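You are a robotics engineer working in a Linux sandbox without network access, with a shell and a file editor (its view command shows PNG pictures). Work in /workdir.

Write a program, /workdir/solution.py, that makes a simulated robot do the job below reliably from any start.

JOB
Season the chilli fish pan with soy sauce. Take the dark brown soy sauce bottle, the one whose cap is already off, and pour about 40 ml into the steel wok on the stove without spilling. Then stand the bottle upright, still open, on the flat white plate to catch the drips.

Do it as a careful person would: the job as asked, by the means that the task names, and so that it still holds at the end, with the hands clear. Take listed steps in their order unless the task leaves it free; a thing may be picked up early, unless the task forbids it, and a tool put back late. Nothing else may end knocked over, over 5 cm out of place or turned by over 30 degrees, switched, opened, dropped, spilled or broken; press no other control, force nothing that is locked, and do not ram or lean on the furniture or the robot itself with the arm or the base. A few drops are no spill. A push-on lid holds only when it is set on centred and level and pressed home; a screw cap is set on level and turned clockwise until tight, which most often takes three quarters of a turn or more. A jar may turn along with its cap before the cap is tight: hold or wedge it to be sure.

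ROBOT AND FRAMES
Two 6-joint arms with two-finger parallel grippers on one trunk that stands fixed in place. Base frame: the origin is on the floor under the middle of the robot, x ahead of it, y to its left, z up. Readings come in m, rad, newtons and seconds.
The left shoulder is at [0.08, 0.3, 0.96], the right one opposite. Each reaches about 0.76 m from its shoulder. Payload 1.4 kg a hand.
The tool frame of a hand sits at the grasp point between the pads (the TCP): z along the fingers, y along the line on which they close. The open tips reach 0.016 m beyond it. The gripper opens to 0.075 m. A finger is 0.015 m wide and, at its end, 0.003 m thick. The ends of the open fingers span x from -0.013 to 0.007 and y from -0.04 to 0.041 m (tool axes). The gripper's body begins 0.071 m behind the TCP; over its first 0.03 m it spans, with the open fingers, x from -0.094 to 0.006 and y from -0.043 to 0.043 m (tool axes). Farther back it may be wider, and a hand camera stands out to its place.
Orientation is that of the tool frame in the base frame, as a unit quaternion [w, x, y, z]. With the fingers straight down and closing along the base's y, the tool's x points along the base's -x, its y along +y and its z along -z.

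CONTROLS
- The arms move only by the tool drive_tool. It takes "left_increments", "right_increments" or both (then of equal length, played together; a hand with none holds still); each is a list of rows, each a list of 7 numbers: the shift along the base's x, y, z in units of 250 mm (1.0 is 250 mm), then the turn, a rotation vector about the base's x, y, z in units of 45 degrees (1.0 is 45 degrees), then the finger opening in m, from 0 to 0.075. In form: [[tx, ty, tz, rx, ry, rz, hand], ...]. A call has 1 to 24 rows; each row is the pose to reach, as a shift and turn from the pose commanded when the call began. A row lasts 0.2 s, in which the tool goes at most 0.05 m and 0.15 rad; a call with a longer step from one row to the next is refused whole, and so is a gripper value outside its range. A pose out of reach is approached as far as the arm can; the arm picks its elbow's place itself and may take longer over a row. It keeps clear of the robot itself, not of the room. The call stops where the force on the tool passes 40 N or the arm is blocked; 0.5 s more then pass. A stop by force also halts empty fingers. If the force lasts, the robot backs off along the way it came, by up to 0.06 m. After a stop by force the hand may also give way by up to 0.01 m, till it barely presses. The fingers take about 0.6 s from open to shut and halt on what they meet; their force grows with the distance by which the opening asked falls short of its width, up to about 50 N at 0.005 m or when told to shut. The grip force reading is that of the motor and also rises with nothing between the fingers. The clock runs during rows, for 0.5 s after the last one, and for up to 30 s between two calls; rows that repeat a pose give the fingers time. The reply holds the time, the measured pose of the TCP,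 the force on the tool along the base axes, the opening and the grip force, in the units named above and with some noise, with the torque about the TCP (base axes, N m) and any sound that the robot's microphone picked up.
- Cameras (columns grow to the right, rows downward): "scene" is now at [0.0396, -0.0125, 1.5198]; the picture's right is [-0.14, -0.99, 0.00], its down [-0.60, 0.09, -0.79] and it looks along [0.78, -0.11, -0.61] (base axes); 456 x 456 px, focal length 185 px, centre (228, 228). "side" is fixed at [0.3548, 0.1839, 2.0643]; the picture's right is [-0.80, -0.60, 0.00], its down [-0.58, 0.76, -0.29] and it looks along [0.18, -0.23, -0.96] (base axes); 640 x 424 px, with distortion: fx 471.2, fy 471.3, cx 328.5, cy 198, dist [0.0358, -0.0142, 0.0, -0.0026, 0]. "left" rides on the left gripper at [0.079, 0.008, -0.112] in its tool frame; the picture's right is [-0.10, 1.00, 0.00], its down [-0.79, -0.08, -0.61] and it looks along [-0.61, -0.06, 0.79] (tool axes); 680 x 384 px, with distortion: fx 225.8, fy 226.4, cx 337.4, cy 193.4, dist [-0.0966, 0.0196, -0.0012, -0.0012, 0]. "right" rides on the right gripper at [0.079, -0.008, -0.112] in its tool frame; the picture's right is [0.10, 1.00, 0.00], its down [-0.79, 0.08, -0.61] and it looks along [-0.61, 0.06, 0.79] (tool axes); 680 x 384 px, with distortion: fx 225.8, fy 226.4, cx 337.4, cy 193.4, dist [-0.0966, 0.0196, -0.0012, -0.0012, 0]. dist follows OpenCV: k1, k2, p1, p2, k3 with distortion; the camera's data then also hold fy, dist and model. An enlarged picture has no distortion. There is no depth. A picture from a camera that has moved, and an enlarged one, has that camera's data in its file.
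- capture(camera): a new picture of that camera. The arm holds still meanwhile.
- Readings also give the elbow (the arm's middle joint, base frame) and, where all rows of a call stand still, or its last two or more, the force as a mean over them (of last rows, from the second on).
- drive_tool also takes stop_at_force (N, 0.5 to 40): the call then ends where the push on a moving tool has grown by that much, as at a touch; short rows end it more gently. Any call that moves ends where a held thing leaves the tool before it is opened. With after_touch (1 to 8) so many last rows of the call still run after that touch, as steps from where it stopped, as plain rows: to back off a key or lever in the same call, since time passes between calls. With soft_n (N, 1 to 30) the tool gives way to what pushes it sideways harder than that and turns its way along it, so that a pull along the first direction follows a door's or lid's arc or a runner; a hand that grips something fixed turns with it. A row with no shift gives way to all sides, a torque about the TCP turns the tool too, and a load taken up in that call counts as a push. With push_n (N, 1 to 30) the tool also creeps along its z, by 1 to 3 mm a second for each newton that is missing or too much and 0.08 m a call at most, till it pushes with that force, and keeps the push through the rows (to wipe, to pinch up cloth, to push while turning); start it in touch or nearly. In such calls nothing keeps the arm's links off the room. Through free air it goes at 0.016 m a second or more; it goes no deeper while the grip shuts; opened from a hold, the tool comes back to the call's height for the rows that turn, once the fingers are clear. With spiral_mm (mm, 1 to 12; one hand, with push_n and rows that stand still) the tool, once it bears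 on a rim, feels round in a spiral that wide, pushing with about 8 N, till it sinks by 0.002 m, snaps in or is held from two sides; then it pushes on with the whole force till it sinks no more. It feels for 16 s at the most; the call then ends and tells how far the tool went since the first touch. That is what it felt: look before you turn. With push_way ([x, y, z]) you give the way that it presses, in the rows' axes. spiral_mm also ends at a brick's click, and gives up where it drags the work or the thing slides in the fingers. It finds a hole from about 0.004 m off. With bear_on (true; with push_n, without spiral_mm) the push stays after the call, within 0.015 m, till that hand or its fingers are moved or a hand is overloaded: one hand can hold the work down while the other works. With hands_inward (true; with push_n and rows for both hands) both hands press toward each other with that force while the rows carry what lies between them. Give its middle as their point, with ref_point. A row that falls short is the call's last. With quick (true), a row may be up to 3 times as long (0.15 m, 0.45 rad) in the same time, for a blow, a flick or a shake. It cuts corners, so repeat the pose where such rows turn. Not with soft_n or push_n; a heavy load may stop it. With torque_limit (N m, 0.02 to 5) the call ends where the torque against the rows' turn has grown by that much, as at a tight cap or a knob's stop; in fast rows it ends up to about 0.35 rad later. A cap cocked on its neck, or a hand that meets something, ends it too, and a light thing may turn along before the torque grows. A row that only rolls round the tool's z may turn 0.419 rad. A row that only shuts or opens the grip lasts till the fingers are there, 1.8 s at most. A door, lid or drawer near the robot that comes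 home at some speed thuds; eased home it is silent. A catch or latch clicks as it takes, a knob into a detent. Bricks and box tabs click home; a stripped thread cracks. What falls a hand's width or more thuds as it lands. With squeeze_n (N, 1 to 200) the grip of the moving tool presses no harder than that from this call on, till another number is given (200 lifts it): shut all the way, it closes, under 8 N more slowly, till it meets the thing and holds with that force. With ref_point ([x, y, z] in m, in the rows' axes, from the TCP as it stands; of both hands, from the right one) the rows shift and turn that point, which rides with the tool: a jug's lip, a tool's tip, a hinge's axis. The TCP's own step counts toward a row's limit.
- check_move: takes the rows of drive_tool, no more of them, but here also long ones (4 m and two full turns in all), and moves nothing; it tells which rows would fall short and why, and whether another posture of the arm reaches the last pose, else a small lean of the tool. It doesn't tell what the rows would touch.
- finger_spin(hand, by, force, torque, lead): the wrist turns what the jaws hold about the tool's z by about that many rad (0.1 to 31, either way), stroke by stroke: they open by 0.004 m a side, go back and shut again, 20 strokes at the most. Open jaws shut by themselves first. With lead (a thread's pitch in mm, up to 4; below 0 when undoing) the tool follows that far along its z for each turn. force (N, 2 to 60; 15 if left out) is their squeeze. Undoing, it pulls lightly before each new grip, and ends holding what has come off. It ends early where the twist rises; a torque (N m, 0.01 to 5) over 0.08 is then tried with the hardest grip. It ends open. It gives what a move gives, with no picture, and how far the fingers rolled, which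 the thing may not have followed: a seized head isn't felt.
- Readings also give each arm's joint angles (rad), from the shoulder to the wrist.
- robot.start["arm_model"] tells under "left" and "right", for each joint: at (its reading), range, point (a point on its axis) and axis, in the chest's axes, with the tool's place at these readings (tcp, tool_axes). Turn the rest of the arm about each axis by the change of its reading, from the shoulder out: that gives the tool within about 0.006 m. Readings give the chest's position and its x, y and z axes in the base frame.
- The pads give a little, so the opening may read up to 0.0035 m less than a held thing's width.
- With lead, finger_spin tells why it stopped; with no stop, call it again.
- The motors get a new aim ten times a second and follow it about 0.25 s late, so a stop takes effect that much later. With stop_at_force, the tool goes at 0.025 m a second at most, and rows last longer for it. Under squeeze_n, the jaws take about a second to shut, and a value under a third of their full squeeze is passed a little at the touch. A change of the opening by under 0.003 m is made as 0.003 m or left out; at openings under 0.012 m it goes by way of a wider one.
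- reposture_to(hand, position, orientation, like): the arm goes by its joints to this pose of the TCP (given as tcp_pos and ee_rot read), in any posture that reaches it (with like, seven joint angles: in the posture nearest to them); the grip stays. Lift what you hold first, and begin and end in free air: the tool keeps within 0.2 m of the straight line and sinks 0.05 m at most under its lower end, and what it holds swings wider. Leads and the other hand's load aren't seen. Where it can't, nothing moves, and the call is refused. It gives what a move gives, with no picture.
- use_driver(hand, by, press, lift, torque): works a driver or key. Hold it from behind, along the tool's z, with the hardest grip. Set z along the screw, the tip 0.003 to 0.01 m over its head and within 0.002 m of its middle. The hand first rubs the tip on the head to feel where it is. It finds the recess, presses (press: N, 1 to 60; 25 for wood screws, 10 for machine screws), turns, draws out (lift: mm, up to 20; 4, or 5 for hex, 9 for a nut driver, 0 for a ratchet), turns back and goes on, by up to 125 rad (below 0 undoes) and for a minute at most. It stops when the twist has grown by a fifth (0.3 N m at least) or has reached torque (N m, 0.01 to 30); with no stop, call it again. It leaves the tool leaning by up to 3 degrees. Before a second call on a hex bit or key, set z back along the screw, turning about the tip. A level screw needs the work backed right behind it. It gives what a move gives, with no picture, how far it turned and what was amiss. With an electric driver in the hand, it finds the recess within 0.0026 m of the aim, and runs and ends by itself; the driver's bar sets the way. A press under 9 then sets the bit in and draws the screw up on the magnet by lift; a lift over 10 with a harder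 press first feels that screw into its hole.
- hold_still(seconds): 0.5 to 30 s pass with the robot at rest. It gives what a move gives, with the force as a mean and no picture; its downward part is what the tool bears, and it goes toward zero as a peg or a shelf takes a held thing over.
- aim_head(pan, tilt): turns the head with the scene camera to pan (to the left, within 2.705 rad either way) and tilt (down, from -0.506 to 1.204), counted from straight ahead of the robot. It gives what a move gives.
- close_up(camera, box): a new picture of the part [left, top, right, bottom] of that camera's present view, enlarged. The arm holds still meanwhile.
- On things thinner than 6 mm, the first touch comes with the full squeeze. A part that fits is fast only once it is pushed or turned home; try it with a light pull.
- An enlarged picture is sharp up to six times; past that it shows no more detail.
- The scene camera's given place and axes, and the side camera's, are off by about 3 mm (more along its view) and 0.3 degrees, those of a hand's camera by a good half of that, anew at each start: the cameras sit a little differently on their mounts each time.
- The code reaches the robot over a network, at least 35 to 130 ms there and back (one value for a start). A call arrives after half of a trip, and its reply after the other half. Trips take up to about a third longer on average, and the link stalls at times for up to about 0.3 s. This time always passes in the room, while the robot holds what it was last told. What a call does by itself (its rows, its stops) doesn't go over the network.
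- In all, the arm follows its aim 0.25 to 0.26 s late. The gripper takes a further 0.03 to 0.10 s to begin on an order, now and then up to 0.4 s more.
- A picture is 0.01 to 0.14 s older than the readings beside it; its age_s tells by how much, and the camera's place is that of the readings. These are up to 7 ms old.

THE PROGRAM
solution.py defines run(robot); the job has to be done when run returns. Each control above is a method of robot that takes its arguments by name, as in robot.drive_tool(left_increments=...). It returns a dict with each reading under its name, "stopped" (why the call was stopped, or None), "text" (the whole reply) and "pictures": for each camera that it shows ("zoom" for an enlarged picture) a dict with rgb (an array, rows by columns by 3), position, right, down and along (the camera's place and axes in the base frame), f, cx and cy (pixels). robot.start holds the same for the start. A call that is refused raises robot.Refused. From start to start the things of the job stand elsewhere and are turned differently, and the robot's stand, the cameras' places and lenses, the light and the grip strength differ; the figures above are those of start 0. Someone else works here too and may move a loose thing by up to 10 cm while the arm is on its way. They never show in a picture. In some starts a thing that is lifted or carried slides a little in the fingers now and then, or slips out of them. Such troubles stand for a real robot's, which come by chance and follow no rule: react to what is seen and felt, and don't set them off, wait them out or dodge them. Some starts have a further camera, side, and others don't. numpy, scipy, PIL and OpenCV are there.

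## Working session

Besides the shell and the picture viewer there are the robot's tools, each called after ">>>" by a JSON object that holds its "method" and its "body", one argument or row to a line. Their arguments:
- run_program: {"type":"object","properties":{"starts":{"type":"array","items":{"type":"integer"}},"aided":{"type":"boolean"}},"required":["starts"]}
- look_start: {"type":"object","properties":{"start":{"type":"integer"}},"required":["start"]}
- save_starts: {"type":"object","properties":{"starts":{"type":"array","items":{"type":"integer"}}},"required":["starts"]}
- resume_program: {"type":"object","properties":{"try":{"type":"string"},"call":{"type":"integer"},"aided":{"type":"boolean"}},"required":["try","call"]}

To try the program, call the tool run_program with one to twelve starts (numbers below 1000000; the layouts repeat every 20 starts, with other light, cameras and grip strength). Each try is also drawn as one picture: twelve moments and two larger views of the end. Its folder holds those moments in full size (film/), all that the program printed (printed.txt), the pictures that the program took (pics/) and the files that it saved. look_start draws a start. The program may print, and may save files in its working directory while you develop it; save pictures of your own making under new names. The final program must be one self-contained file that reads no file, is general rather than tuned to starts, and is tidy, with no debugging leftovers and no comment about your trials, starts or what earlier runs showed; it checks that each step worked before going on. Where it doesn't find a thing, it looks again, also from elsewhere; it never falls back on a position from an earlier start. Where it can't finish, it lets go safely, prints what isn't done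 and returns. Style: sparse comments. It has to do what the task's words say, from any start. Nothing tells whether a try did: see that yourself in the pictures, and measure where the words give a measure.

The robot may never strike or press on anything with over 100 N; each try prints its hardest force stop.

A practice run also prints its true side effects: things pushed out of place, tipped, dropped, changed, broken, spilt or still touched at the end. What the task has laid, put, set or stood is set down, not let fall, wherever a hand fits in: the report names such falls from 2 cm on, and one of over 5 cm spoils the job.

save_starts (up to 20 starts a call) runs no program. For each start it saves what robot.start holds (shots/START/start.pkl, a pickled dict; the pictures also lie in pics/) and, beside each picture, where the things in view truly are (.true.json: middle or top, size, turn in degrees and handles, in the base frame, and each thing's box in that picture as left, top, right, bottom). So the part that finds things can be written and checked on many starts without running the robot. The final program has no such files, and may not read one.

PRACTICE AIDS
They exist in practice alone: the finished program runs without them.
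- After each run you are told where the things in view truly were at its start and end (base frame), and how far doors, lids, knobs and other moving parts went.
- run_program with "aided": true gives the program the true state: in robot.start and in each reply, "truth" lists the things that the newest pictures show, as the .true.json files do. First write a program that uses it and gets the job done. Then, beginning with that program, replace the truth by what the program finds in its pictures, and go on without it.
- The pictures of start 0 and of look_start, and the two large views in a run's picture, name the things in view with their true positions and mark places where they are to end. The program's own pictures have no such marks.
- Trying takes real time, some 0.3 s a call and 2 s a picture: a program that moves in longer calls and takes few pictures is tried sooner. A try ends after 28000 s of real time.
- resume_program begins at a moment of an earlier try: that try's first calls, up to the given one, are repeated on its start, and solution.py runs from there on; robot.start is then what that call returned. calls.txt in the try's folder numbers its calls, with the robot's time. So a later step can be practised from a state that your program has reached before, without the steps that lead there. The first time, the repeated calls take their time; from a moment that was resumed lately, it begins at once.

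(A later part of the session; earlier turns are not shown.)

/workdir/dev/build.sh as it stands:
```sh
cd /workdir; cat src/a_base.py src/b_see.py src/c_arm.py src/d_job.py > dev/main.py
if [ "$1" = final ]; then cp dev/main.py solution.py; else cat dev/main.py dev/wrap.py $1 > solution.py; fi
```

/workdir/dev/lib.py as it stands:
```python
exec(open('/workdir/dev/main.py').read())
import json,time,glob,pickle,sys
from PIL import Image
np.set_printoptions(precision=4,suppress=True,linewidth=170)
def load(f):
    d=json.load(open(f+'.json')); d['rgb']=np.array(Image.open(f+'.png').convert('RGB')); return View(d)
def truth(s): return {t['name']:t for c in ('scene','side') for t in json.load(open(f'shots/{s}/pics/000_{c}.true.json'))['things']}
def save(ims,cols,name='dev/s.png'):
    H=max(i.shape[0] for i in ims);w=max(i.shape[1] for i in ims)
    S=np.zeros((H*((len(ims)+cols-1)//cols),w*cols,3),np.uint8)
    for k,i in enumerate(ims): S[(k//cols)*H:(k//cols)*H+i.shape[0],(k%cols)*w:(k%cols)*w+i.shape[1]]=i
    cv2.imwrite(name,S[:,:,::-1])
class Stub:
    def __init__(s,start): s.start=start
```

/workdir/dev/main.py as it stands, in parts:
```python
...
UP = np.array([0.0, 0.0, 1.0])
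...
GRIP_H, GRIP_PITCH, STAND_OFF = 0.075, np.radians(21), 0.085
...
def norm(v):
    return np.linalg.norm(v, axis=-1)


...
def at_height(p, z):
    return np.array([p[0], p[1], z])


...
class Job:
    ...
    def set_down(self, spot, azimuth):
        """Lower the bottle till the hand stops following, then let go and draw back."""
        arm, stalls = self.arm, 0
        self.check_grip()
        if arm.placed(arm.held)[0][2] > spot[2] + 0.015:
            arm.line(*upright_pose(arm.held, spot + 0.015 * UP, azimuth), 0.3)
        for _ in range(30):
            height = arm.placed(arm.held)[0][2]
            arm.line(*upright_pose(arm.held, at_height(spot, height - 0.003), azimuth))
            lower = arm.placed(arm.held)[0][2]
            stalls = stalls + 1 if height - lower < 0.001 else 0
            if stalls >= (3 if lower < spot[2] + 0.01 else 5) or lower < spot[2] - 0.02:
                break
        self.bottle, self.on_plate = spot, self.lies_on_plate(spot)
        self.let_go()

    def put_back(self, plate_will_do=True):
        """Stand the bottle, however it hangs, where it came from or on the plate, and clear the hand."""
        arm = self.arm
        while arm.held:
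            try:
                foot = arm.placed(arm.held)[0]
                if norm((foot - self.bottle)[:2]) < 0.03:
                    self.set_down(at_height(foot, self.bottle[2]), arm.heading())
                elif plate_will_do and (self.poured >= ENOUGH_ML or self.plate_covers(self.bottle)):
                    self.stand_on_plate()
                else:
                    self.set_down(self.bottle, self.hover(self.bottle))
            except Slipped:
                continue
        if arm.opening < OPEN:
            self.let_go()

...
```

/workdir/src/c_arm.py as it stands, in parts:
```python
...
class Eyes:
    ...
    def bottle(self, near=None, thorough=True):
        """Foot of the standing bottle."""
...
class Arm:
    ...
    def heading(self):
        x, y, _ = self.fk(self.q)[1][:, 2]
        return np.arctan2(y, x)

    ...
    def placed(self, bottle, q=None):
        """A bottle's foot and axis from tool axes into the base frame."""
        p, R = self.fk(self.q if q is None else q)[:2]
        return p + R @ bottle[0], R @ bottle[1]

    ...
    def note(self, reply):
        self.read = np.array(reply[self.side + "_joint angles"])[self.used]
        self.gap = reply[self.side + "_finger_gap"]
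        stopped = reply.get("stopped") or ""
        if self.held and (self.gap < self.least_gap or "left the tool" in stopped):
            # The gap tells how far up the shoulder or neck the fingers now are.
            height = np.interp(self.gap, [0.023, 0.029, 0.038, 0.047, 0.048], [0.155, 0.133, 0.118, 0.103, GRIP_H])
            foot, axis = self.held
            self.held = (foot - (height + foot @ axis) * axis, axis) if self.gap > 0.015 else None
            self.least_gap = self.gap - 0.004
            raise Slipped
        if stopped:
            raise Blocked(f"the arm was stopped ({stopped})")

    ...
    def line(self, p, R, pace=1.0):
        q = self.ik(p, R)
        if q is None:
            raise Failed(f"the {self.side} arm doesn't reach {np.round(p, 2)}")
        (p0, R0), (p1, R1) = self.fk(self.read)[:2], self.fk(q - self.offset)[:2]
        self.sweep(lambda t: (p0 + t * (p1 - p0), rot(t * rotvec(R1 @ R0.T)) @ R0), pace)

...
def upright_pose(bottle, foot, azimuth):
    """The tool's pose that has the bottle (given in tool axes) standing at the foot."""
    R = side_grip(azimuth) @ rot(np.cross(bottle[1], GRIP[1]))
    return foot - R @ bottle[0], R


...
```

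```bash
cd /workdir && cat src/b_see.py && cat dev/wrap.py && cat dev/t41.py && ls runs | tail -20
```

```text
# ---------------------------------------------------------------- plate and wok

def ring(count):
    return heading(np.arange(count) * 2 * np.pi / count)


def disc_guesses(view, radius, z):
    gray, grid = view.log_gray(0.7), workspace(z, 0.008)

    def at(r):
        return sample(gray, view.project(grid[:, :, None] + r * ring(32)))

    edge = np.clip(at(radius - 0.008) - at(radius + 0.012), -0.3, 0.7).mean(-1)
    score = edge + 0.3 * at(0.5 * radius).mean(-1)
    return [p for _, p in peaks(grid, np.where(view.inside(view.project(grid), 5), score, -9), 9, 4)]


def fit_disc(view, guess, radius, span):
    """Centre of a bright level rim near the guess, and the share of it that is seen."""
    gray, spokes = view.log_gray(0.8), ring(120)
    grid = lattice(guess, np.eye(3)[:2], (span, span), (0.003, 0.003))
    inner, outer = (sample(gray, view.project(grid[:, :, None] + (radius + d) * spokes[::3])) for d in (-0.004, 0.005))
    centre = peaks(grid, np.clip(inner - outer, -0.2, 0.5).mean(-1), 3, 1)[0][1]
    for reach in (6, 3):
        uv = view.project(centre + radius * spokes)
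        normal = unit(np.roll(uv, -1, 0) - np.roll(uv, 1, 0))[:, ::-1] * [1, -1]
        normal *= np.sign(((uv - uv.mean(0)) * normal).sum(1))[:, None]
        shifts = np.arange(-reach, reach + 0.1, 0.25)
        drop = np.subtract(*(sample(gray, uv[:, None] + (shifts + d)[:, None] * normal[:, None]) for d in (-1.5, 1.5)))
        seen = (drop.max(1) > 0.25) & view.inside(uv, 3)
        edge = uv + shifts[drop.argmax(1), None] * normal

        def miss(c):
            return ((view.project(c + radius * spokes) - edge) * normal).sum(1)[seen]

        centre = least_squares(lambda c: np.r_[miss(c), (c[2] - guess[2]) / 0.003], centre,
                               loss="cauchy", x_scale=0.01).x
    share = np.sum(np.abs(miss(centre)) < 1.2) / len(spokes) * (abs(centre[2] - guess[2]) < 0.025)
    return along_sight(view, centre, guess[2]), share


def skimmer_points(wok, way, reach):
    """Points on the skimmer that leans in the wok, by their distance from the wok's middle."""
    rise = np.interp(reach, [0.02, 0.18, 0.255], [-0.072, 0.03, 0.064])
    return wok + np.asarray(reach)[:, None] * heading(way)[..., None, :] + rise[:, None] * UP


def find_skimmer(view, wok):
    """The way that the skimmer's handle points, a long streak that is bright outside the rim; None if unclear."""
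    ways, reach = np.radians(np.arange(-180, 180, 1.0)), np.linspace(0.05, 0.24, 39)
    across = np.arange(-0.02, 0.0201, 0.001)[:, None, None] * heading(ways + np.pi / 2)[:, None, None]
    uv = view.project(skimmer_points(wok, ways, reach)[:, None] + across)
    strips, uv = sample(view.log_gray(0.8), uv), uv[:, 14:-14]
    leads = (strips[:, 14:-14] - np.array([strips[:, :-28], strips[:, 28:]])) * view.inside(uv)
    outside = np.clip(leads.min(0), 0, 0.4)[..., reach > 0.165].mean(-1)
    within = np.clip(np.maximum(leads.min(0), -leads.max(0)), 0, 0.25)[..., reach < 0.14].mean(-1)
    length = norm(uv[:, 6, -1] - uv[:, 6, 0])
    score = (outside + within).max(1) * np.minimum(1, 2.5 * length / length.max())
    return ways[score.argmax()] if score.max() > 0.3 else None


# ---------------------------------------------------------------- bottle

def facing(view, feet, axis):
    """Directions across the bottle, toward the camera and sideways, and the camera's distance."""
    out = view.pos - feet
    out = out - (out @ axis)[..., None] * axis
    return unit(out), np.cross(axis, unit(out)), norm(out)


def on_label(view, feet, axis, angles, heights, radius=BOTTLE_R):
    """Pixels of the bottle's wall, by height and by angle from the side that faces the camera."""
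    front, side, _ = facing(view, feet, axis)
    a = np.radians(angles)[:, None]
    wall = feet[..., None, :] + radius * (np.cos(a) * front[..., None, :] + np.sin(a) * side[..., None, :])
    return view.project(wall[..., None, :, :] + np.asarray(heights)[:, None, None] * axis)


def bottle_guesses(view):
    """Places where a beige label stands between darker things."""
    r, g, b = np.log(cv2.GaussianBlur(view.img, (0, 0), 0.6) + 8).transpose(2, 0, 1)
    features, grid = np.dstack([(r + g + b) / 3, g - b - 0.5 * (r - g)]), workspace(COUNTER, 0.005)

    def at(*where):
        return sample(features, on_label(view, grid, UP, *where)).mean((2, 3))

    rest = [at([-25, 25], [0.012]), at([-25, 25], [0.108]), *(at([a], [0.045, 0.075], 0.04) for a in (-90, 90))]
    lead = at([-45, -15, 15, 45], [0.042, 0.06, 0.08]) - np.array(rest)
    brighter = np.clip(lead[:2, ..., 0], -1, 0.9).sum(0) + np.clip(lead[2:, ..., 0], 0, 0.25).sum(0)
    score = brighter + 6 * np.clip(lead[[0, 2, 3], ..., 1], -0.1, 0.12).sum(0)
    return [p for _, p in peaks(grid, np.where(view.inside(view.project(grid + 0.06 * UP), 5), score, -9), 11, 6)]


def stripe_score(view, gray, feet, axis):
    heights = STRIPES[[0, 0, 0, 1, 1, 1]] + [-0.0022, 0, 0.0032, -0.0032, 0, 0.0022]
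    uv = on_label(view, feet, axis, [-52, -27, 0, 27, 52], heights)
    v = np.moveaxis(sample(gray, uv), -2, 0)
    low, high = (np.clip(np.minimum(v[rim] + 0.15, v[label]) - v[stripe], -0.2, 0.5).mean(-1)
                 for rim, stripe, label in ((0, 1, 2), (5, 4, 3)))
    return (low + high + np.minimum(low, high)) * view.inside(uv[..., [1, 4], 2, :]).all(-1)


def stripe_pixels(view, gray, foot, axis, reach):
    """Rows of (column, row, height on the bottle) along the label's two dark stripes."""
    angles, shifts, found = np.linspace(-64, 64, 21), np.arange(-reach, reach, 0.0001), []
    for height in STRIPES:
        uv = [on_label(view, foot, axis, angles, height + shifts + d) for d in (-0.002, -0.0008, 0, 0.0008, 0.002)]
        v = sample(gray, np.array(uv))
        dip = np.minimum(v[0], v[4]) - v[1:4].mean(0)
        best = uv[2][gaussian_filter1d(dip, 3, axis=0).argmax(0), np.arange(len(angles))]
        found += [(*p, height) for p in best[(dip.max(0) > 0.15) & view.inside(best)]]
    return np.array(found).reshape(-1, 3)


def outline_pixels(view, soft, foot, axis, reach):
    front, side, distance = facing(view, foot, axis)
    heights, shifts, found = np.linspace(0.008, 0.09, 24), np.arange(-reach, reach, 0.0001), []
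    radii = np.where(heights < STRIPES[0] - 0.003, BOTTLE_R - 0.0005, BOTTLE_R)
    for sign in (-1, 1):
        out = BOTTLE_R / distance * front + sign * np.sqrt(1 - (BOTTLE_R / distance) ** 2) * side
        points = foot + heights[:, None, None] * axis + (radii[:, None] + shifts)[..., None] * out
        step = norm(np.subtract(*(sample(soft, view.project(points + d * out)) for d in (-0.0005, 0.0005))))
        step = gaussian_filter1d(step, 0.8, axis=0) * np.exp(-0.3 * (shifts / reach) ** 2)
        best = np.c_[view.project(points[np.arange(len(heights)), step.argmax(1)]), radii]
        found.append(best[(step.max(1) > 0.6) & view.inside(best[:, :2])])
    return np.vstack(found)


def fit_bottle(view, foot, axis, lean):
    """Refine a bottle's foot and axis on its stripes and outline; also gives the share of them that fits."""
    gray, soft = view.log_gray(), cv2.GaussianBlur(np.sqrt(view.img), (0, 0), 0.6)
    across, x = np.array(facing(view, foot, axis)[:2]), np.zeros(5)

    def pose(x):
        return foot + x[:3] - 0.06 * x[3:] @ across, unit(axis + x[3:] @ across)

    for reach in (0.005, 0.0025, 0.0012):
        arcs = stripe_pixels(view, gray, *pose(x), min(reach, 0.003))
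        sides = outline_pixels(view, soft, *pose(x), reach)
        if len(arcs) < 10:
            return foot, axis, 0.0
        rays, n = view.rays(np.vstack([arcs, sides])[:, :2]), len(arcs)

        def miss(x):
            f, a = pose(x)
            height, climb = (view.pos - f) @ a, rays @ a
            origin, flat = view.pos - f - height * a, rays - climb[:, None] * a
            nearest = -(flat @ origin) / norm(flat) ** 2
            radius = norm(origin + nearest[:, None] * flat)
            hit = nearest - np.sqrt(np.maximum(BOTTLE_R ** 2 - radius ** 2, 1e-7)) / norm(flat)
            return 1000 * np.r_[(height + climb * hit)[:n] - arcs[:, 2], radius[n:] - sides[:, 2]]

        x = least_squares(lambda x: np.r_[miss(x), x[:3] / 0.1, 0.2 * x[3:] / lean], x, loss="cauchy",
                          f_scale=200 * reach, x_scale=[0.01] * 3 + [0.1] * 2, max_nfev=25).x
    good = np.abs(miss(x)) < 0.5
    return *pose(x), min(good[:n].sum() / 42, good[n:].sum() / 32)


def find_bottle(view, foot, axis, spans, steps, leans=(0.0,), lean=0.1):
    """Foot and axis of the bottle within the spans (toward the camera, sideways, along it), or None."""
    gray, (front, side, _) = view.log_gray(), facing(view, foot, axis)
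    grid, starts = lattice(foot, [front, side, axis], spans, steps), []
    for slope in leans:
        feet, a = grid - 0.06 * slope * side, unit(axis + slope * side)
        starts += [(*peak, a) for peak in peaks(feet, np.array([stripe_score(view, gray, f, a) for f in feet]), 5, 2)]
    starts.sort(key=lambda start: -start[0])
    *pose, share = max((fit_bottle(view, f, a, lean) for _, f, a in starts[:3]), key=lambda fit: fit[2])
    return pose if share > 0.6 else None


def looks_like_soy(view, foot, axis):
    """Other bottles have the same shape, but blue or green print, or red contents."""
    def redness(heights):
        rgb = np.median(sample(view.img, on_label(view, foot, axis, np.arange(-45, 46, 5), heights)), (0, 1))
        return np.log((rgb[0] + 8) / (rgb[1] + 8))

    label = redness(np.linspace(0.036, 0.084, 12))
    return redness(STRIPES) > label - 0.06 and redness([0.01, 0.015, 0.02]) < label + 0.45


# ---------------------------------------------------------------- sauce

def sauce_ml(level, tilt):
    """What the bottle holds at this tilt with the sauce's surface this high above its foot's middle."""
    heights = np.linspace(BORE[0][0], BOTTLE_H, 200)
    radii = np.interp(heights, *BORE)
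    y = np.clip((level - heights * np.cos(tilt)) / np.sin(tilt) / radii, -1, 1)
    return 1e6 * np.mean(radii ** 2 * (np.arccos(-y) + y * np.sqrt(1 - y * y))) * (heights[-1] - heights[0])


def brim_ml(tilt):
    """What the bottle holds at this tilt with the sauce at its lip."""
    return sauce_ml(BOTTLE_H * np.cos(tilt) - MOUTH_R * np.sin(tilt), tilt)


def brim_tilt(ml):
    return brentq(lambda tilt: brim_ml(tilt) - np.clip(ml, 2, 180), 0.5, 2.2)


def see_sauce(view, foot, axis, up):
    """The ml in the tilted bottle, from the outline of the sauce's surface below the label; None if unclear."""
    tilt, top = angle_between(axis, up), unit(up - (up @ axis) * axis)
    near = np.cross(axis, top) * np.sign(np.cross(axis, top) @ (view.pos - foot))
    levels = np.arange(-0.0205, 0.0205, 0.0001) * np.sin(tilt) + 0.015 * np.cos(tilt)
    soft = cv2.GaussianBlur(view.img, (0, 0), 0.8)

    def strip(heights, across):
        y = (levels[:, None] - heights * np.cos(tilt)) / np.sin(tilt)
        depth = np.sqrt(np.maximum(SAUCE_R ** 2 - y * y, 0))
        uv = view.project(foot + heights[:, None] * axis + y[..., None] * top + (depth * across)[..., None] * near)
        rgb = sample(soft, uv)
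        light = np.log(rgb[..., 0] + 8)
        glare = maximum_filter1d((light - grey_opening(light, (17, 1)) > 0.3) & (rgb.min(-1) > 190), 5, axis=0)
        return light, rgb[..., 0] - rgb[..., 2], ~glare & view.inside(uv) & (depth > 0.006)

    def rise(light, warmth, usable):
        both = usable[8:] & usable[:-8]
        step = np.clip(light[8:] - light[:-8], -0.3, 1.2) + np.clip((warmth[8:] - warmth[:-8]) / brown, -0.3, 1.0)
        return gaussian_filter1d((step * both).sum(1) / np.maximum(both.sum(1), 15), 2)

    # Empty glass is bright and brown; the sauce is dark, and grey where it mirrors the room.
    front = strip(np.linspace(0.006, 0.025, 40), 1.0)
    back = strip(np.r_[np.full(25, SAUCE_FLOOR), np.linspace(0.006, 0.014, 15)],
                 np.r_[np.linspace(0.6, -0.9, 25), -np.ones(15)])
    cold, warm = np.percentile(front[1], [10, 95])
    brown = max(warm - cold, 20)
    glass_below = np.cumsum((front[1] > cold + 0.6 * brown).mean(1) > 0.5)[4:-4]
    from_above = np.clip(((view.pos - foot) @ up - levels[4:-4]) / 0.01, 0, 1)
    behind = from_above * rise(0.3 * back[0], *back[1:])
    score = rise(*front) + 1.2 * maximum_filter1d(behind, 41) + 0.3 * behind
    best = (score - glass_below / 60).argmax()
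    if score[best] < 0.5 or not 8 < best < len(score) - 9:
        return None
    brighter_above = np.median(front[0][best + 4:]) > np.median(front[0][:best + 4]) + 0.1
    return sauce_ml(levels[best + 4], tilt) if brighter_above else None



# ---- dev logging
import pickle as _pk, sys as _sys, traceback as _tb
_LOG=[]; _N=[0]; _job=[None]
class _Proxy:
    def __init__(s,r): s._r=r; s.start=r.start; s.Refused=r.Refused
    def __getattr__(s,name):
        def f(**kw):
            _N[0]+=1; r=getattr(s._r,name)(**kw); a=_job[0] and _job[0].arm
            st=[fr.name for fr in _tb.extract_stack()[-9:-1]]
            _LOG.append(dict(n=_N[0],call=name,kw=kw,stack=st,reply={k:v for k,v in r.items() if k!='pictures'},offset=a and np.r_[a.offset,a.shift],held=a and a.held))
            return r
        return f
def _spy(name,keep=lambda a:None):
    g=globals(); fn=g[name]
    def f(*a,**k):
        r=fn(*a,**k); _LOG.append(dict(n=_N[0],fn=name,args=keep(a),out=r)); return r
    g[name]=f
for _n in ('fit_disc','find_skimmer','find_bottle','fit_bottle'): _spy(_n,lambda a:a[1:3])
_spy('see_sauce',lambda a:(a[1:],a[0].pos,a[0].axes)); _spy('plan_pour'); _spy('best_azimuth')
_run=run; _init=Job.__init__
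def _i(s,r): _job[0]=s; _init(s,r)
Job.__init__=_i
def run(robot):
    try: _run(_Proxy(robot))
    finally: _pk.dump(dict(start={k:v for k,v in robot.start.items()},log=_LOG),open('log.pkl','wb'))
__name__='x'
exec(open('dev/trace.py').read())
def slips(run):
    st,L=rd(run); side=side_of(L); arm=Arm(Stub(st),side); last=None; state=0
    for e in L:
        if 'call' not in e: continue
        r=e['reply']; b=bt(r)
        if e['offset'] is not None: arm.offset=e['offset'][:6]; arm.shift=np.r_[e['offset'][6:],0,0,0][:3]
        if side+'_joint angles' in r: arm.read=np.array(r[side+'_joint angles'])[arm.used]
        p,R=arm.fk(arm.q)[:2]
        if 'left the tool' in (r.get('stopped') or ''):
            state=1; o=np.array(last['centre']); h=heading(arm.heading()); B=np.array([h,np.cross(UP,h),UP]); line=f"{run} {e['n']} gap {r[side+'_finger_gap']*1000:.0f} grasp tcp {(B@(p0-o)*1000).round()} tcp {(B@(p-o)*1000).round()}"
        elif state==1 and b: line+=f" bottle {(B@(b['centre']-o)*1000).round()} t{b['tilt']}"; state=2
        elif state==2 and 'fingers' in e['stack']: line+=f" tcp {(B@(p-o)*1000).round()}"; state=3
        elif state==3 and b: print(line,f"after {(B@(b['centre']-o)*1000).round()}"); state=0
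        if b: last=b; p0=p
def lips(run):
    st,L=rd(run); side=side_of(L); arm=Arm(Stub(st),side); out=[]; wok=np.array(bt(st,'steel kadai')['centre'])
    for e in L:
        if 'call' not in e: continue
        r=e['reply']; b=bt(r)
        if e['offset'] is not None: arm.offset=e['offset'][:6]; arm.shift=np.r_[e['offset'][6:],0,0,0][:3]
        if side+'_joint angles' in r: arm.read=np.array(r[side+'_joint angles'])[arm.used]
        if b and 'trickle' in e['stack'] and e['held']:
            f,a=arm.placed(e['held']); out.append(np.r_[norm((b['centre']+0.084*a-wok)[:2]),norm((f+0.168*a-wok)[:2]),b['centre'][2],arm.read[2]]*1000)
    if out: print(run,'true off, est off, z, elbow',np.median(out,0).round(),'max',np.max(out,0)[:2].round())
if sys.argv[1:]:
    for run in sys.argv[1:]: slips(run); lips(run)
else:
  for f in sorted(glob.glob('runs/*/log.pkl')):
    run=f.split('/')[1]
    if int(run[:3])>=8:
        try: slips(run)
        except Exception as x: print(run,repr(x))
  for run in ('024_start60','014_start60','014_start40','014_start42','011_start22','009_start19','009_start20','010_start21'): lips(run)
019_start120
019_start121
019_start122
019_start123
019_start124
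019_start125
019_start126
019_start127
019_start128
019_start129
020_start120
021_start120
022_start120
023_start25
023_start45
023_start65
023_start85
024_start100
024_start120
024_start60
```

```bash
cd /workdir && sh dev/build.sh final && cp solution.py dev/solution_v20.py && python dev/t41.py 2>&1 | tail -40; cat dev/trace.py
```

```text
008_start5 22 gap 23 grasp tcp [ 5. -2. -6.] tcp [ 5. -2. 66.] bottle [-6.  3.  0.] t0 tcp [-2.  1. -9.] after [-6.  4.  0.]
008_start9 20 gap 23 grasp tcp [-3. -2. -7.] tcp [-0. -4. 71.] bottle [-8.  4.  0.] t0 tcp [-13.   1.  -9.] after [-8.  4.  0.]
009_start18 22 gap 23 grasp tcp [15.  9. -4.] tcp [14.  8. 64.] bottle [-9. -1.  0.] t1 tcp [12. 10. 61.] after [-10.  -3.   0.]
009_start5 22 gap 24 grasp tcp [ 4. -0. -7.] tcp [ 7.  0. 73.] bottle [4. 1. 0.] t1 tcp [ 8. -1. 69.] after [2. 2. 0.]
010_start21 34 gap 0 grasp tcp [ 9.  4. -7.] tcp [14.  2. 92.] bottle [-1. -3.  0.] t0 tcp [ 5.  2. -5.] after [-1. -3.  0.]
024_start120 25 gap 23 grasp tcp [-1.  1. -8.] tcp [-6.  2. 70.] bottle [-18.   3.   1.] t3 tcp [-16.   1.  70.] after [-22.   4.   0.]
024_start120 52 gap 23 grasp tcp [ -1.   1. -10.] tcp [-4.  1. 67.] bottle [-15.   0.   0.] t1 tcp [-7.  1. 66.] after [-15.   1.   0.]
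024_start60 25 gap 24 grasp tcp [ 9.  5. -8.] tcp [ 8.  5. 60.] bottle [-10.   0.   0.] t1 tcp [ 1.  5. 50.] after [-13.   0.   0.]
024_start60 50 gap 23 grasp tcp [12.  4. -6.] tcp [14.  3. 83.] bottle [-3. -1.  0.] t1 tcp [12.  3. 73.] after [-4.  1.  0.]
024_start60 true off, est off, z, elbow [ 121.  113. 1203.  532.] max [126. 117.]
014_start60 true off, est off, z, elbow [ 113.  101. 1198.  482.] max [117. 104.]
014_start40 true off, est off, z, elbow [ 110.  102. 1203.  494.] max [120. 108.]
014_start42 true off, est off, z, elbow [ 108.  110. 1213.  494.] max [109. 110.]
011_start22 true off, est off, z, elbow [ 113.  115. 1207.  504.] max [114. 116.]
009_start19 true off, est off, z, elbow [  83.   87. 1218.  525.] max [85. 89.]
009_start20 true off, est off, z, elbow [ 114.  111. 1206.  492.] max [122. 118.]
010_start21 true off, est off, z, elbow [  75.   75. 1212.  717.] max [75. 76.]
exec(open('dev/lib.py').read())
def rd(run):
    D=pickle.load(open(f'runs/{run}/log.pkl','rb')); return D['start'],D['log']
def side_of(L):
    for e in L:
        if e.get('call')=='drive_tool': return 'left' if 'left_increments' in e['kw'] else 'right'
def bt(r,name='soy sauce bottle'):
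    return next((t for t in r.get('truth') or [] if t['name']==name),None)
if __name__=='__main__':
  run=sys.argv[1]; lo,hi=(int(sys.argv[2]),int(sys.argv[3])) if len(sys.argv)>2 else (0,9999)
  st,L=rd(run); side=side_of(L); arm=Arm(Stub(st),side); t=0
  for e in L:
    if 'call' in e:
        r=e['reply']
        if e['offset'] is not None: arm.offset=e['offset'][:6]; arm.shift=np.r_[e['offset'][6:],0,0,0][:3]
        if side+'_joint angles' in r: arm.read=np.array(r[side+'_joint angles'])[arm.used]; t=r['clock']; F=r[side+'_ft_force']; gap=r[side+'_finger_gap']
    if not lo<=e['n']<=hi: continue
    if 'call' in e:
        who=[s for s in e['stack'] if s not in ('f','run','drive','sweep','follow','<lambda>','_run','confirm','zoom','search')][-3:]
        if e['call']=='drive_tool':
            rows=np.array(e['kw'][side+'_increments']); p,R=arm.fk(arm.q)[:2]
            s='%d t%.1f %s n%d d%s p%s'%(e['n'],t,'.'.join(who),len(rows),(rows[-1,:3]*250).round(0).astype(int),(p*1000).round(0).astype(int))
            if e['held']: f,a=arm.placed(e['held']); s+=' foot z%.1f tilt %.1f'%(f[2]*1000,np.degrees(angle_between(a,UP)))
            s+=' Fz%.1f g%.1f'%(F[2],gap*1000)
            ex={k:v for k,v in r.items() if 'reach' in k or 'sound' in k or (k=='stopped' and v)}
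            if 'gauge_below_brim' not in who and 'trickle' not in who or ex: print(s,ex or '')
        elif e['call']=='capture' and e['held'] and bt(r) and 'gauge' not in e['stack']:
            f,a=arm.placed(e['held']); print('  ',e['n'],'true-est',((bt(r)['centre']-f-0.084*a)*1000).round(0),'tilt',bt(r)['tilt'],round(np.degrees(angle_between(a,UP)),1))
        last=e
    elif e['fn']=='see_sauce':
        (f,a,up),_,_=e['args']; b=bt(last['reply'])
        print('  %d t%.1f tilt %.1f (%s) ml %s'%(e['n'],t,np.degrees(angle_between(a,up)),b and b['tilt'],e['out'] and round(e['out'],1)),last['stack'][-4])
    elif e['fn'] in('fit_disc','find_skimmer','find_bottle'): print('  ',e['n'],e['fn'],e['out'] and [np.round(x,3) for x in e['out']])
  print('offset',np.degrees(arm.offset).round(1),(arm.shift*1000).round())
```

```bash
cd /workdir && cat dev/lib.py | head -30; python dev/trace.py 024_start120 20 60; python dev/trace.py 024_start60 22 34
```

```text
exec(open('/workdir/dev/main.py').read())
import json,time,glob,pickle,sys
from PIL import Image
np.set_printoptions(precision=4,suppress=True,linewidth=170)
def load(f):
    d=json.load(open(f+'.json')); d['rgb']=np.array(Image.open(f+'.png').convert('RGB')); return View(d)
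def truth(s): return {t['name']:t for c in ('scene','side') for t in json.load(open(f'shots/{s}/pics/000_{c}.true.json'))['things']}
def save(ims,cols,name='dev/s.png'):
    H=max(i.shape[0] for i in ims);w=max(i.shape[1] for i in ims)
    S=np.zeros((H*((len(ims)+cols-1)//cols),w*cols,3),np.uint8)
    for k,i in enumerate(ims): S[(k//cols)*H:(k//cols)*H+i.shape[0],(k%cols)*w:(k%cols)*w+i.shape[1]]=i
    cv2.imwrite(name,S[:,:,::-1])
class Stub:
    def __init__(s,start): s.start=start
21 t17.7 pick_up.close_in.line n3 d[ 35 -18  -8] p[401 116 986] Fz1.0 g74.9 
23 t19.6 pick_up.grasp.fingers n5 d[0 0 0] p[402 116 986] Fz0.3 g48.5 
25 t22.1 <module>.pick_up.line n11 d[ -3   1 141] p[ 398  119 1064] foot z987.5 tilt 4.1 Fz-0.6 g23.0 {'stopped': 'stopped in row 8 (left hand): the held thing left the tool; the commanded pose is now the measured one'}
   26 true-est [-4.  3.  2.] tilt 3 4.1
   26 find_bottle None
27 t23.2 put_back.set_down.line n1 d[-11   5  -2] p[ 390  122 1064] foot z909.0 tilt 0.2 Fz2.0 g23.0 
28 t24.1 put_back.set_down.line n1 d[-3  1 -3] p[ 389  122 1064] foot z909.1 tilt 0.8 Fz2.6 g23.0 
29 t24.8 put_back.set_down.line n1 d[-1  1 -3] p[ 389  123 1064] foot z908.8 tilt 0.8 Fz2.2 g23.0 
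30 t26.7 set_down.let_go.fingers n5 d[0 0 0] p[ 389  123 1064] Fz1.7 g74.9 
31 t28.5 let_go.back_off.line n6 d[-71  37  30] p[ 318  160 1091] Fz-2.4 g74.9 
32 t29.6 back_off.rise.line n3 d[-1  0 78] p[ 319  162 1172] Fz-5.4 g74.9 
33 t30.6 let_go.park.line n2 d[-39  21  -2] p[ 280  184 1174] Fz4.2 g74.9 
   34 find_bottle [array([0.384, 0.131, 0.908]), array([0.001, 0.003, 1.   ])]
   35 fit_disc [array([0.648, 0.154, 0.929]), np.float64(1.0)]
36 t32.0 pick_up.come_over.line n2 d[ 36 -18  -4] p[ 313  166 1158] Fz-2.5 g74.9 
   37 find_bottle [array([0.384, 0.131, 0.908]), array([0.001, 0.003, 1.   ])]
38 t33.2 pick_up.come_over.line n2 d[  3   0 -42] p[ 316  164 1121] Fz4.1 g74.9 
   39 find_bottle [array([0.384, 0.131, 0.909]), array([0.001, 0.003, 1.   ])]
40 t35.5 pick_up.close_in.line n7 d[   0    1 -105] p[ 315  166 1019] Fz3.6 g74.9 
42 t36.9 pick_up.close_in.line n4 d[ 40 -19 -19] p[350 147 991] Fz-2.0 g74.9 
44 t38.2 pick_up.close_in.line n3 d[ 36 -18  -5] p[389 130 990] Fz-1.2 g74.9 
46 t39.0 pick_up.close_in.line n1 d[-4 -2 -4] p[388 128 991] Fz2.4 g74.9 
48 t39.8 pick_up.close_in.line n1 d[-5  0 -5] p[383 128 983] Fz0.5 g74.9 
50 t41.7 pick_up.grasp.fingers n5 d[0 0 0] p[384 128 984] Fz0.5 g49.4 
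52 t44.4 <module>.pick_up.line n11 d[ -3   2 141] p[ 381  130 1061] foot z986.7 tilt 1.3 Fz0.7 g22.8 {'stopped': 'stopped in row 7 (left hand): the held thing left the tool; the commanded pose is now the measured one'}
   53 true-est [-6.  2.  4.] tilt 1 1.3
   53 find_bottle None
54 t45.5 put_back.set_down.line n1 d[-3  2 -3] p[ 379  131 1062] foot z906.6 tilt 0.1 Fz4.2 g22.8 
55 t46.3 put_back.set_down.line n1 d[-1  0 -3] p[ 378  130 1061] foot z905.9 tilt 0.7 Fz4.3 g22.8 
56 t47.0 put_back.set_down.line n1 d[ 0  1 -3] p[ 379  130 1060] foot z905.4 tilt 0.7 Fz3.3 g22.8 
57 t49.2 set_down.let_go.fingers n5 d[0 0 0] p[ 378  131 1060] Fz1.8 g74.9 
58 t50.9 let_go.back_off.line n6 d[-71  36  30] p[ 308  166 1080] Fz-1.1 g74.9 
59 t52.3 back_off.rise.line n4 d[-1  1 90] p[ 307  167 1171] Fz-5.3 g74.9 
60 t53.2 let_go.park.line n2 d[-27  14  -1] p[ 281  183 1176] Fz0.1 g74.9 
offset [-0.1  0.1  0.7  4.4  0.3 -0.3] [14.  2. -2.]
23 t20.9 pick_up.grasp.fingers n5 d[0 0 0] p[412 113 986] Fz0.2 g48.3 
25 t22.8 <module>.pick_up.line n11 d[ -2   1 140] p[ 411  113 1054] foot z978.3 tilt 1.6 Fz-0.9 g23.7 {'stopped': 'stopped in row 6 (left hand): the held thing left the tool; the commanded pose is now the measured one'}
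   26 true-est [-13.   3.   9.] tilt 1 1.6
   26 find_bottle None
27 t23.9 put_back.set_down.line n1 d[-4  2 -3] p[ 408  114 1054] foot z901.7 tilt 0.1 Fz2.5 g23.7 
28 t24.8 put_back.set_down.line n1 d[-1  1 -3] p[ 408  115 1053] foot z900.6 tilt 0.4 Fz2.5 g23.7 
29 t25.6 put_back.set_down.line n1 d[ 0  0 -3] p[ 408  114 1053] foot z900.9 tilt 1.2 Fz2.2 g23.7 
30 t26.4 put_back.set_down.line n1 d[-1  1 -3] p[ 408  115 1053] foot z900.4 tilt 1.1 Fz2.5 g23.7 
31 t27.2 put_back.set_down.line n1 d[-1  0 -3] p[ 409  116 1053] foot z900.4 tilt 1.0 Fz1.1 g23.7 
32 t29.0 set_down.let_go.fingers n5 d[0 0 0] p[ 406  117 1044] Fz0.2 g74.3 
33 t30.8 let_go.back_off.line n6 d[-71  38  30] p[ 336  154 1073] Fz-0.4 g74.3 
34 t32.2 back_off.rise.line n4 d[-1  1 96] p[ 334  154 1164] Fz-3.6 g74.3 
offset [-0.1  0.1  0.7  4.1  0.2 -0.5] [23.  2. -2.]
```

```bash
cd /workdir && python - <<'E'
import re
p='src/c_arm.py'; s=open(p).read()
old=s[s.index("            # The gap tells how far up"):s.index("            self.least_gap = self.gap - 0.004")]
new='''            # The gap tells how far up the shoulder or neck the fingers now are; a thinner part sits deeper in them.
            height = np.interp(self.gap, [0.023, 0.029, 0.038, 0.047, 0.048], [0.155, 0.133, 0.118, 0.103, GRIP_H])
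            foot, axis = self.held[0] - [0, 0, 0.45 * max(0, self.least_gap - self.gap)], self.held[1]
            self.held = (foot - (height + foot @ axis) * axis, axis) if self.gap > 0.015 else None
'''
s=s.replace(old,new); open(p,'w').write(s)
p='src/d_job.py'; s=open(p).read()
old='''        if arm.placed(arm.held)[0][2] > spot[2] + 0.015:
            arm.line(*upright_pose(arm.held, spot + 0.015 * UP, azimuth), 0.3)
'''
new='''        foot = arm.placed(arm.held)[0]
        if foot[2] < spot[2] + 0.015:
            arm.line(*upright_pose(arm.held, at_height(foot, spot[2] + 0.015), azimuth), 0.3)
        arm.line(*upright_pose(arm.held, spot + 0.015 * UP, azimuth), 0.3)
'''
assert old in s; s=s.replace(old,new)
old='''                foot = arm.placed(arm.held)[0]
                if norm((foot - self.bottle)[:2]) < 0.03:
                    self.set_down(at_height(foot, self.bottle[2]), arm.heading())
'''
new='''                if norm((arm.placed(arm.held)[0] - self.bottle)[:2]) < 0.035:
                    self.set_down(self.bottle, arm.heading())
'''
assert old in s; s=s.replace(old,new); open(p,'w').write(s)
E
sh dev/build.sh; python -c "
import ast;ast.parse(open('solution.py').read())"; awk 'length>120' dev/main.py
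```

```text
(no output)
```

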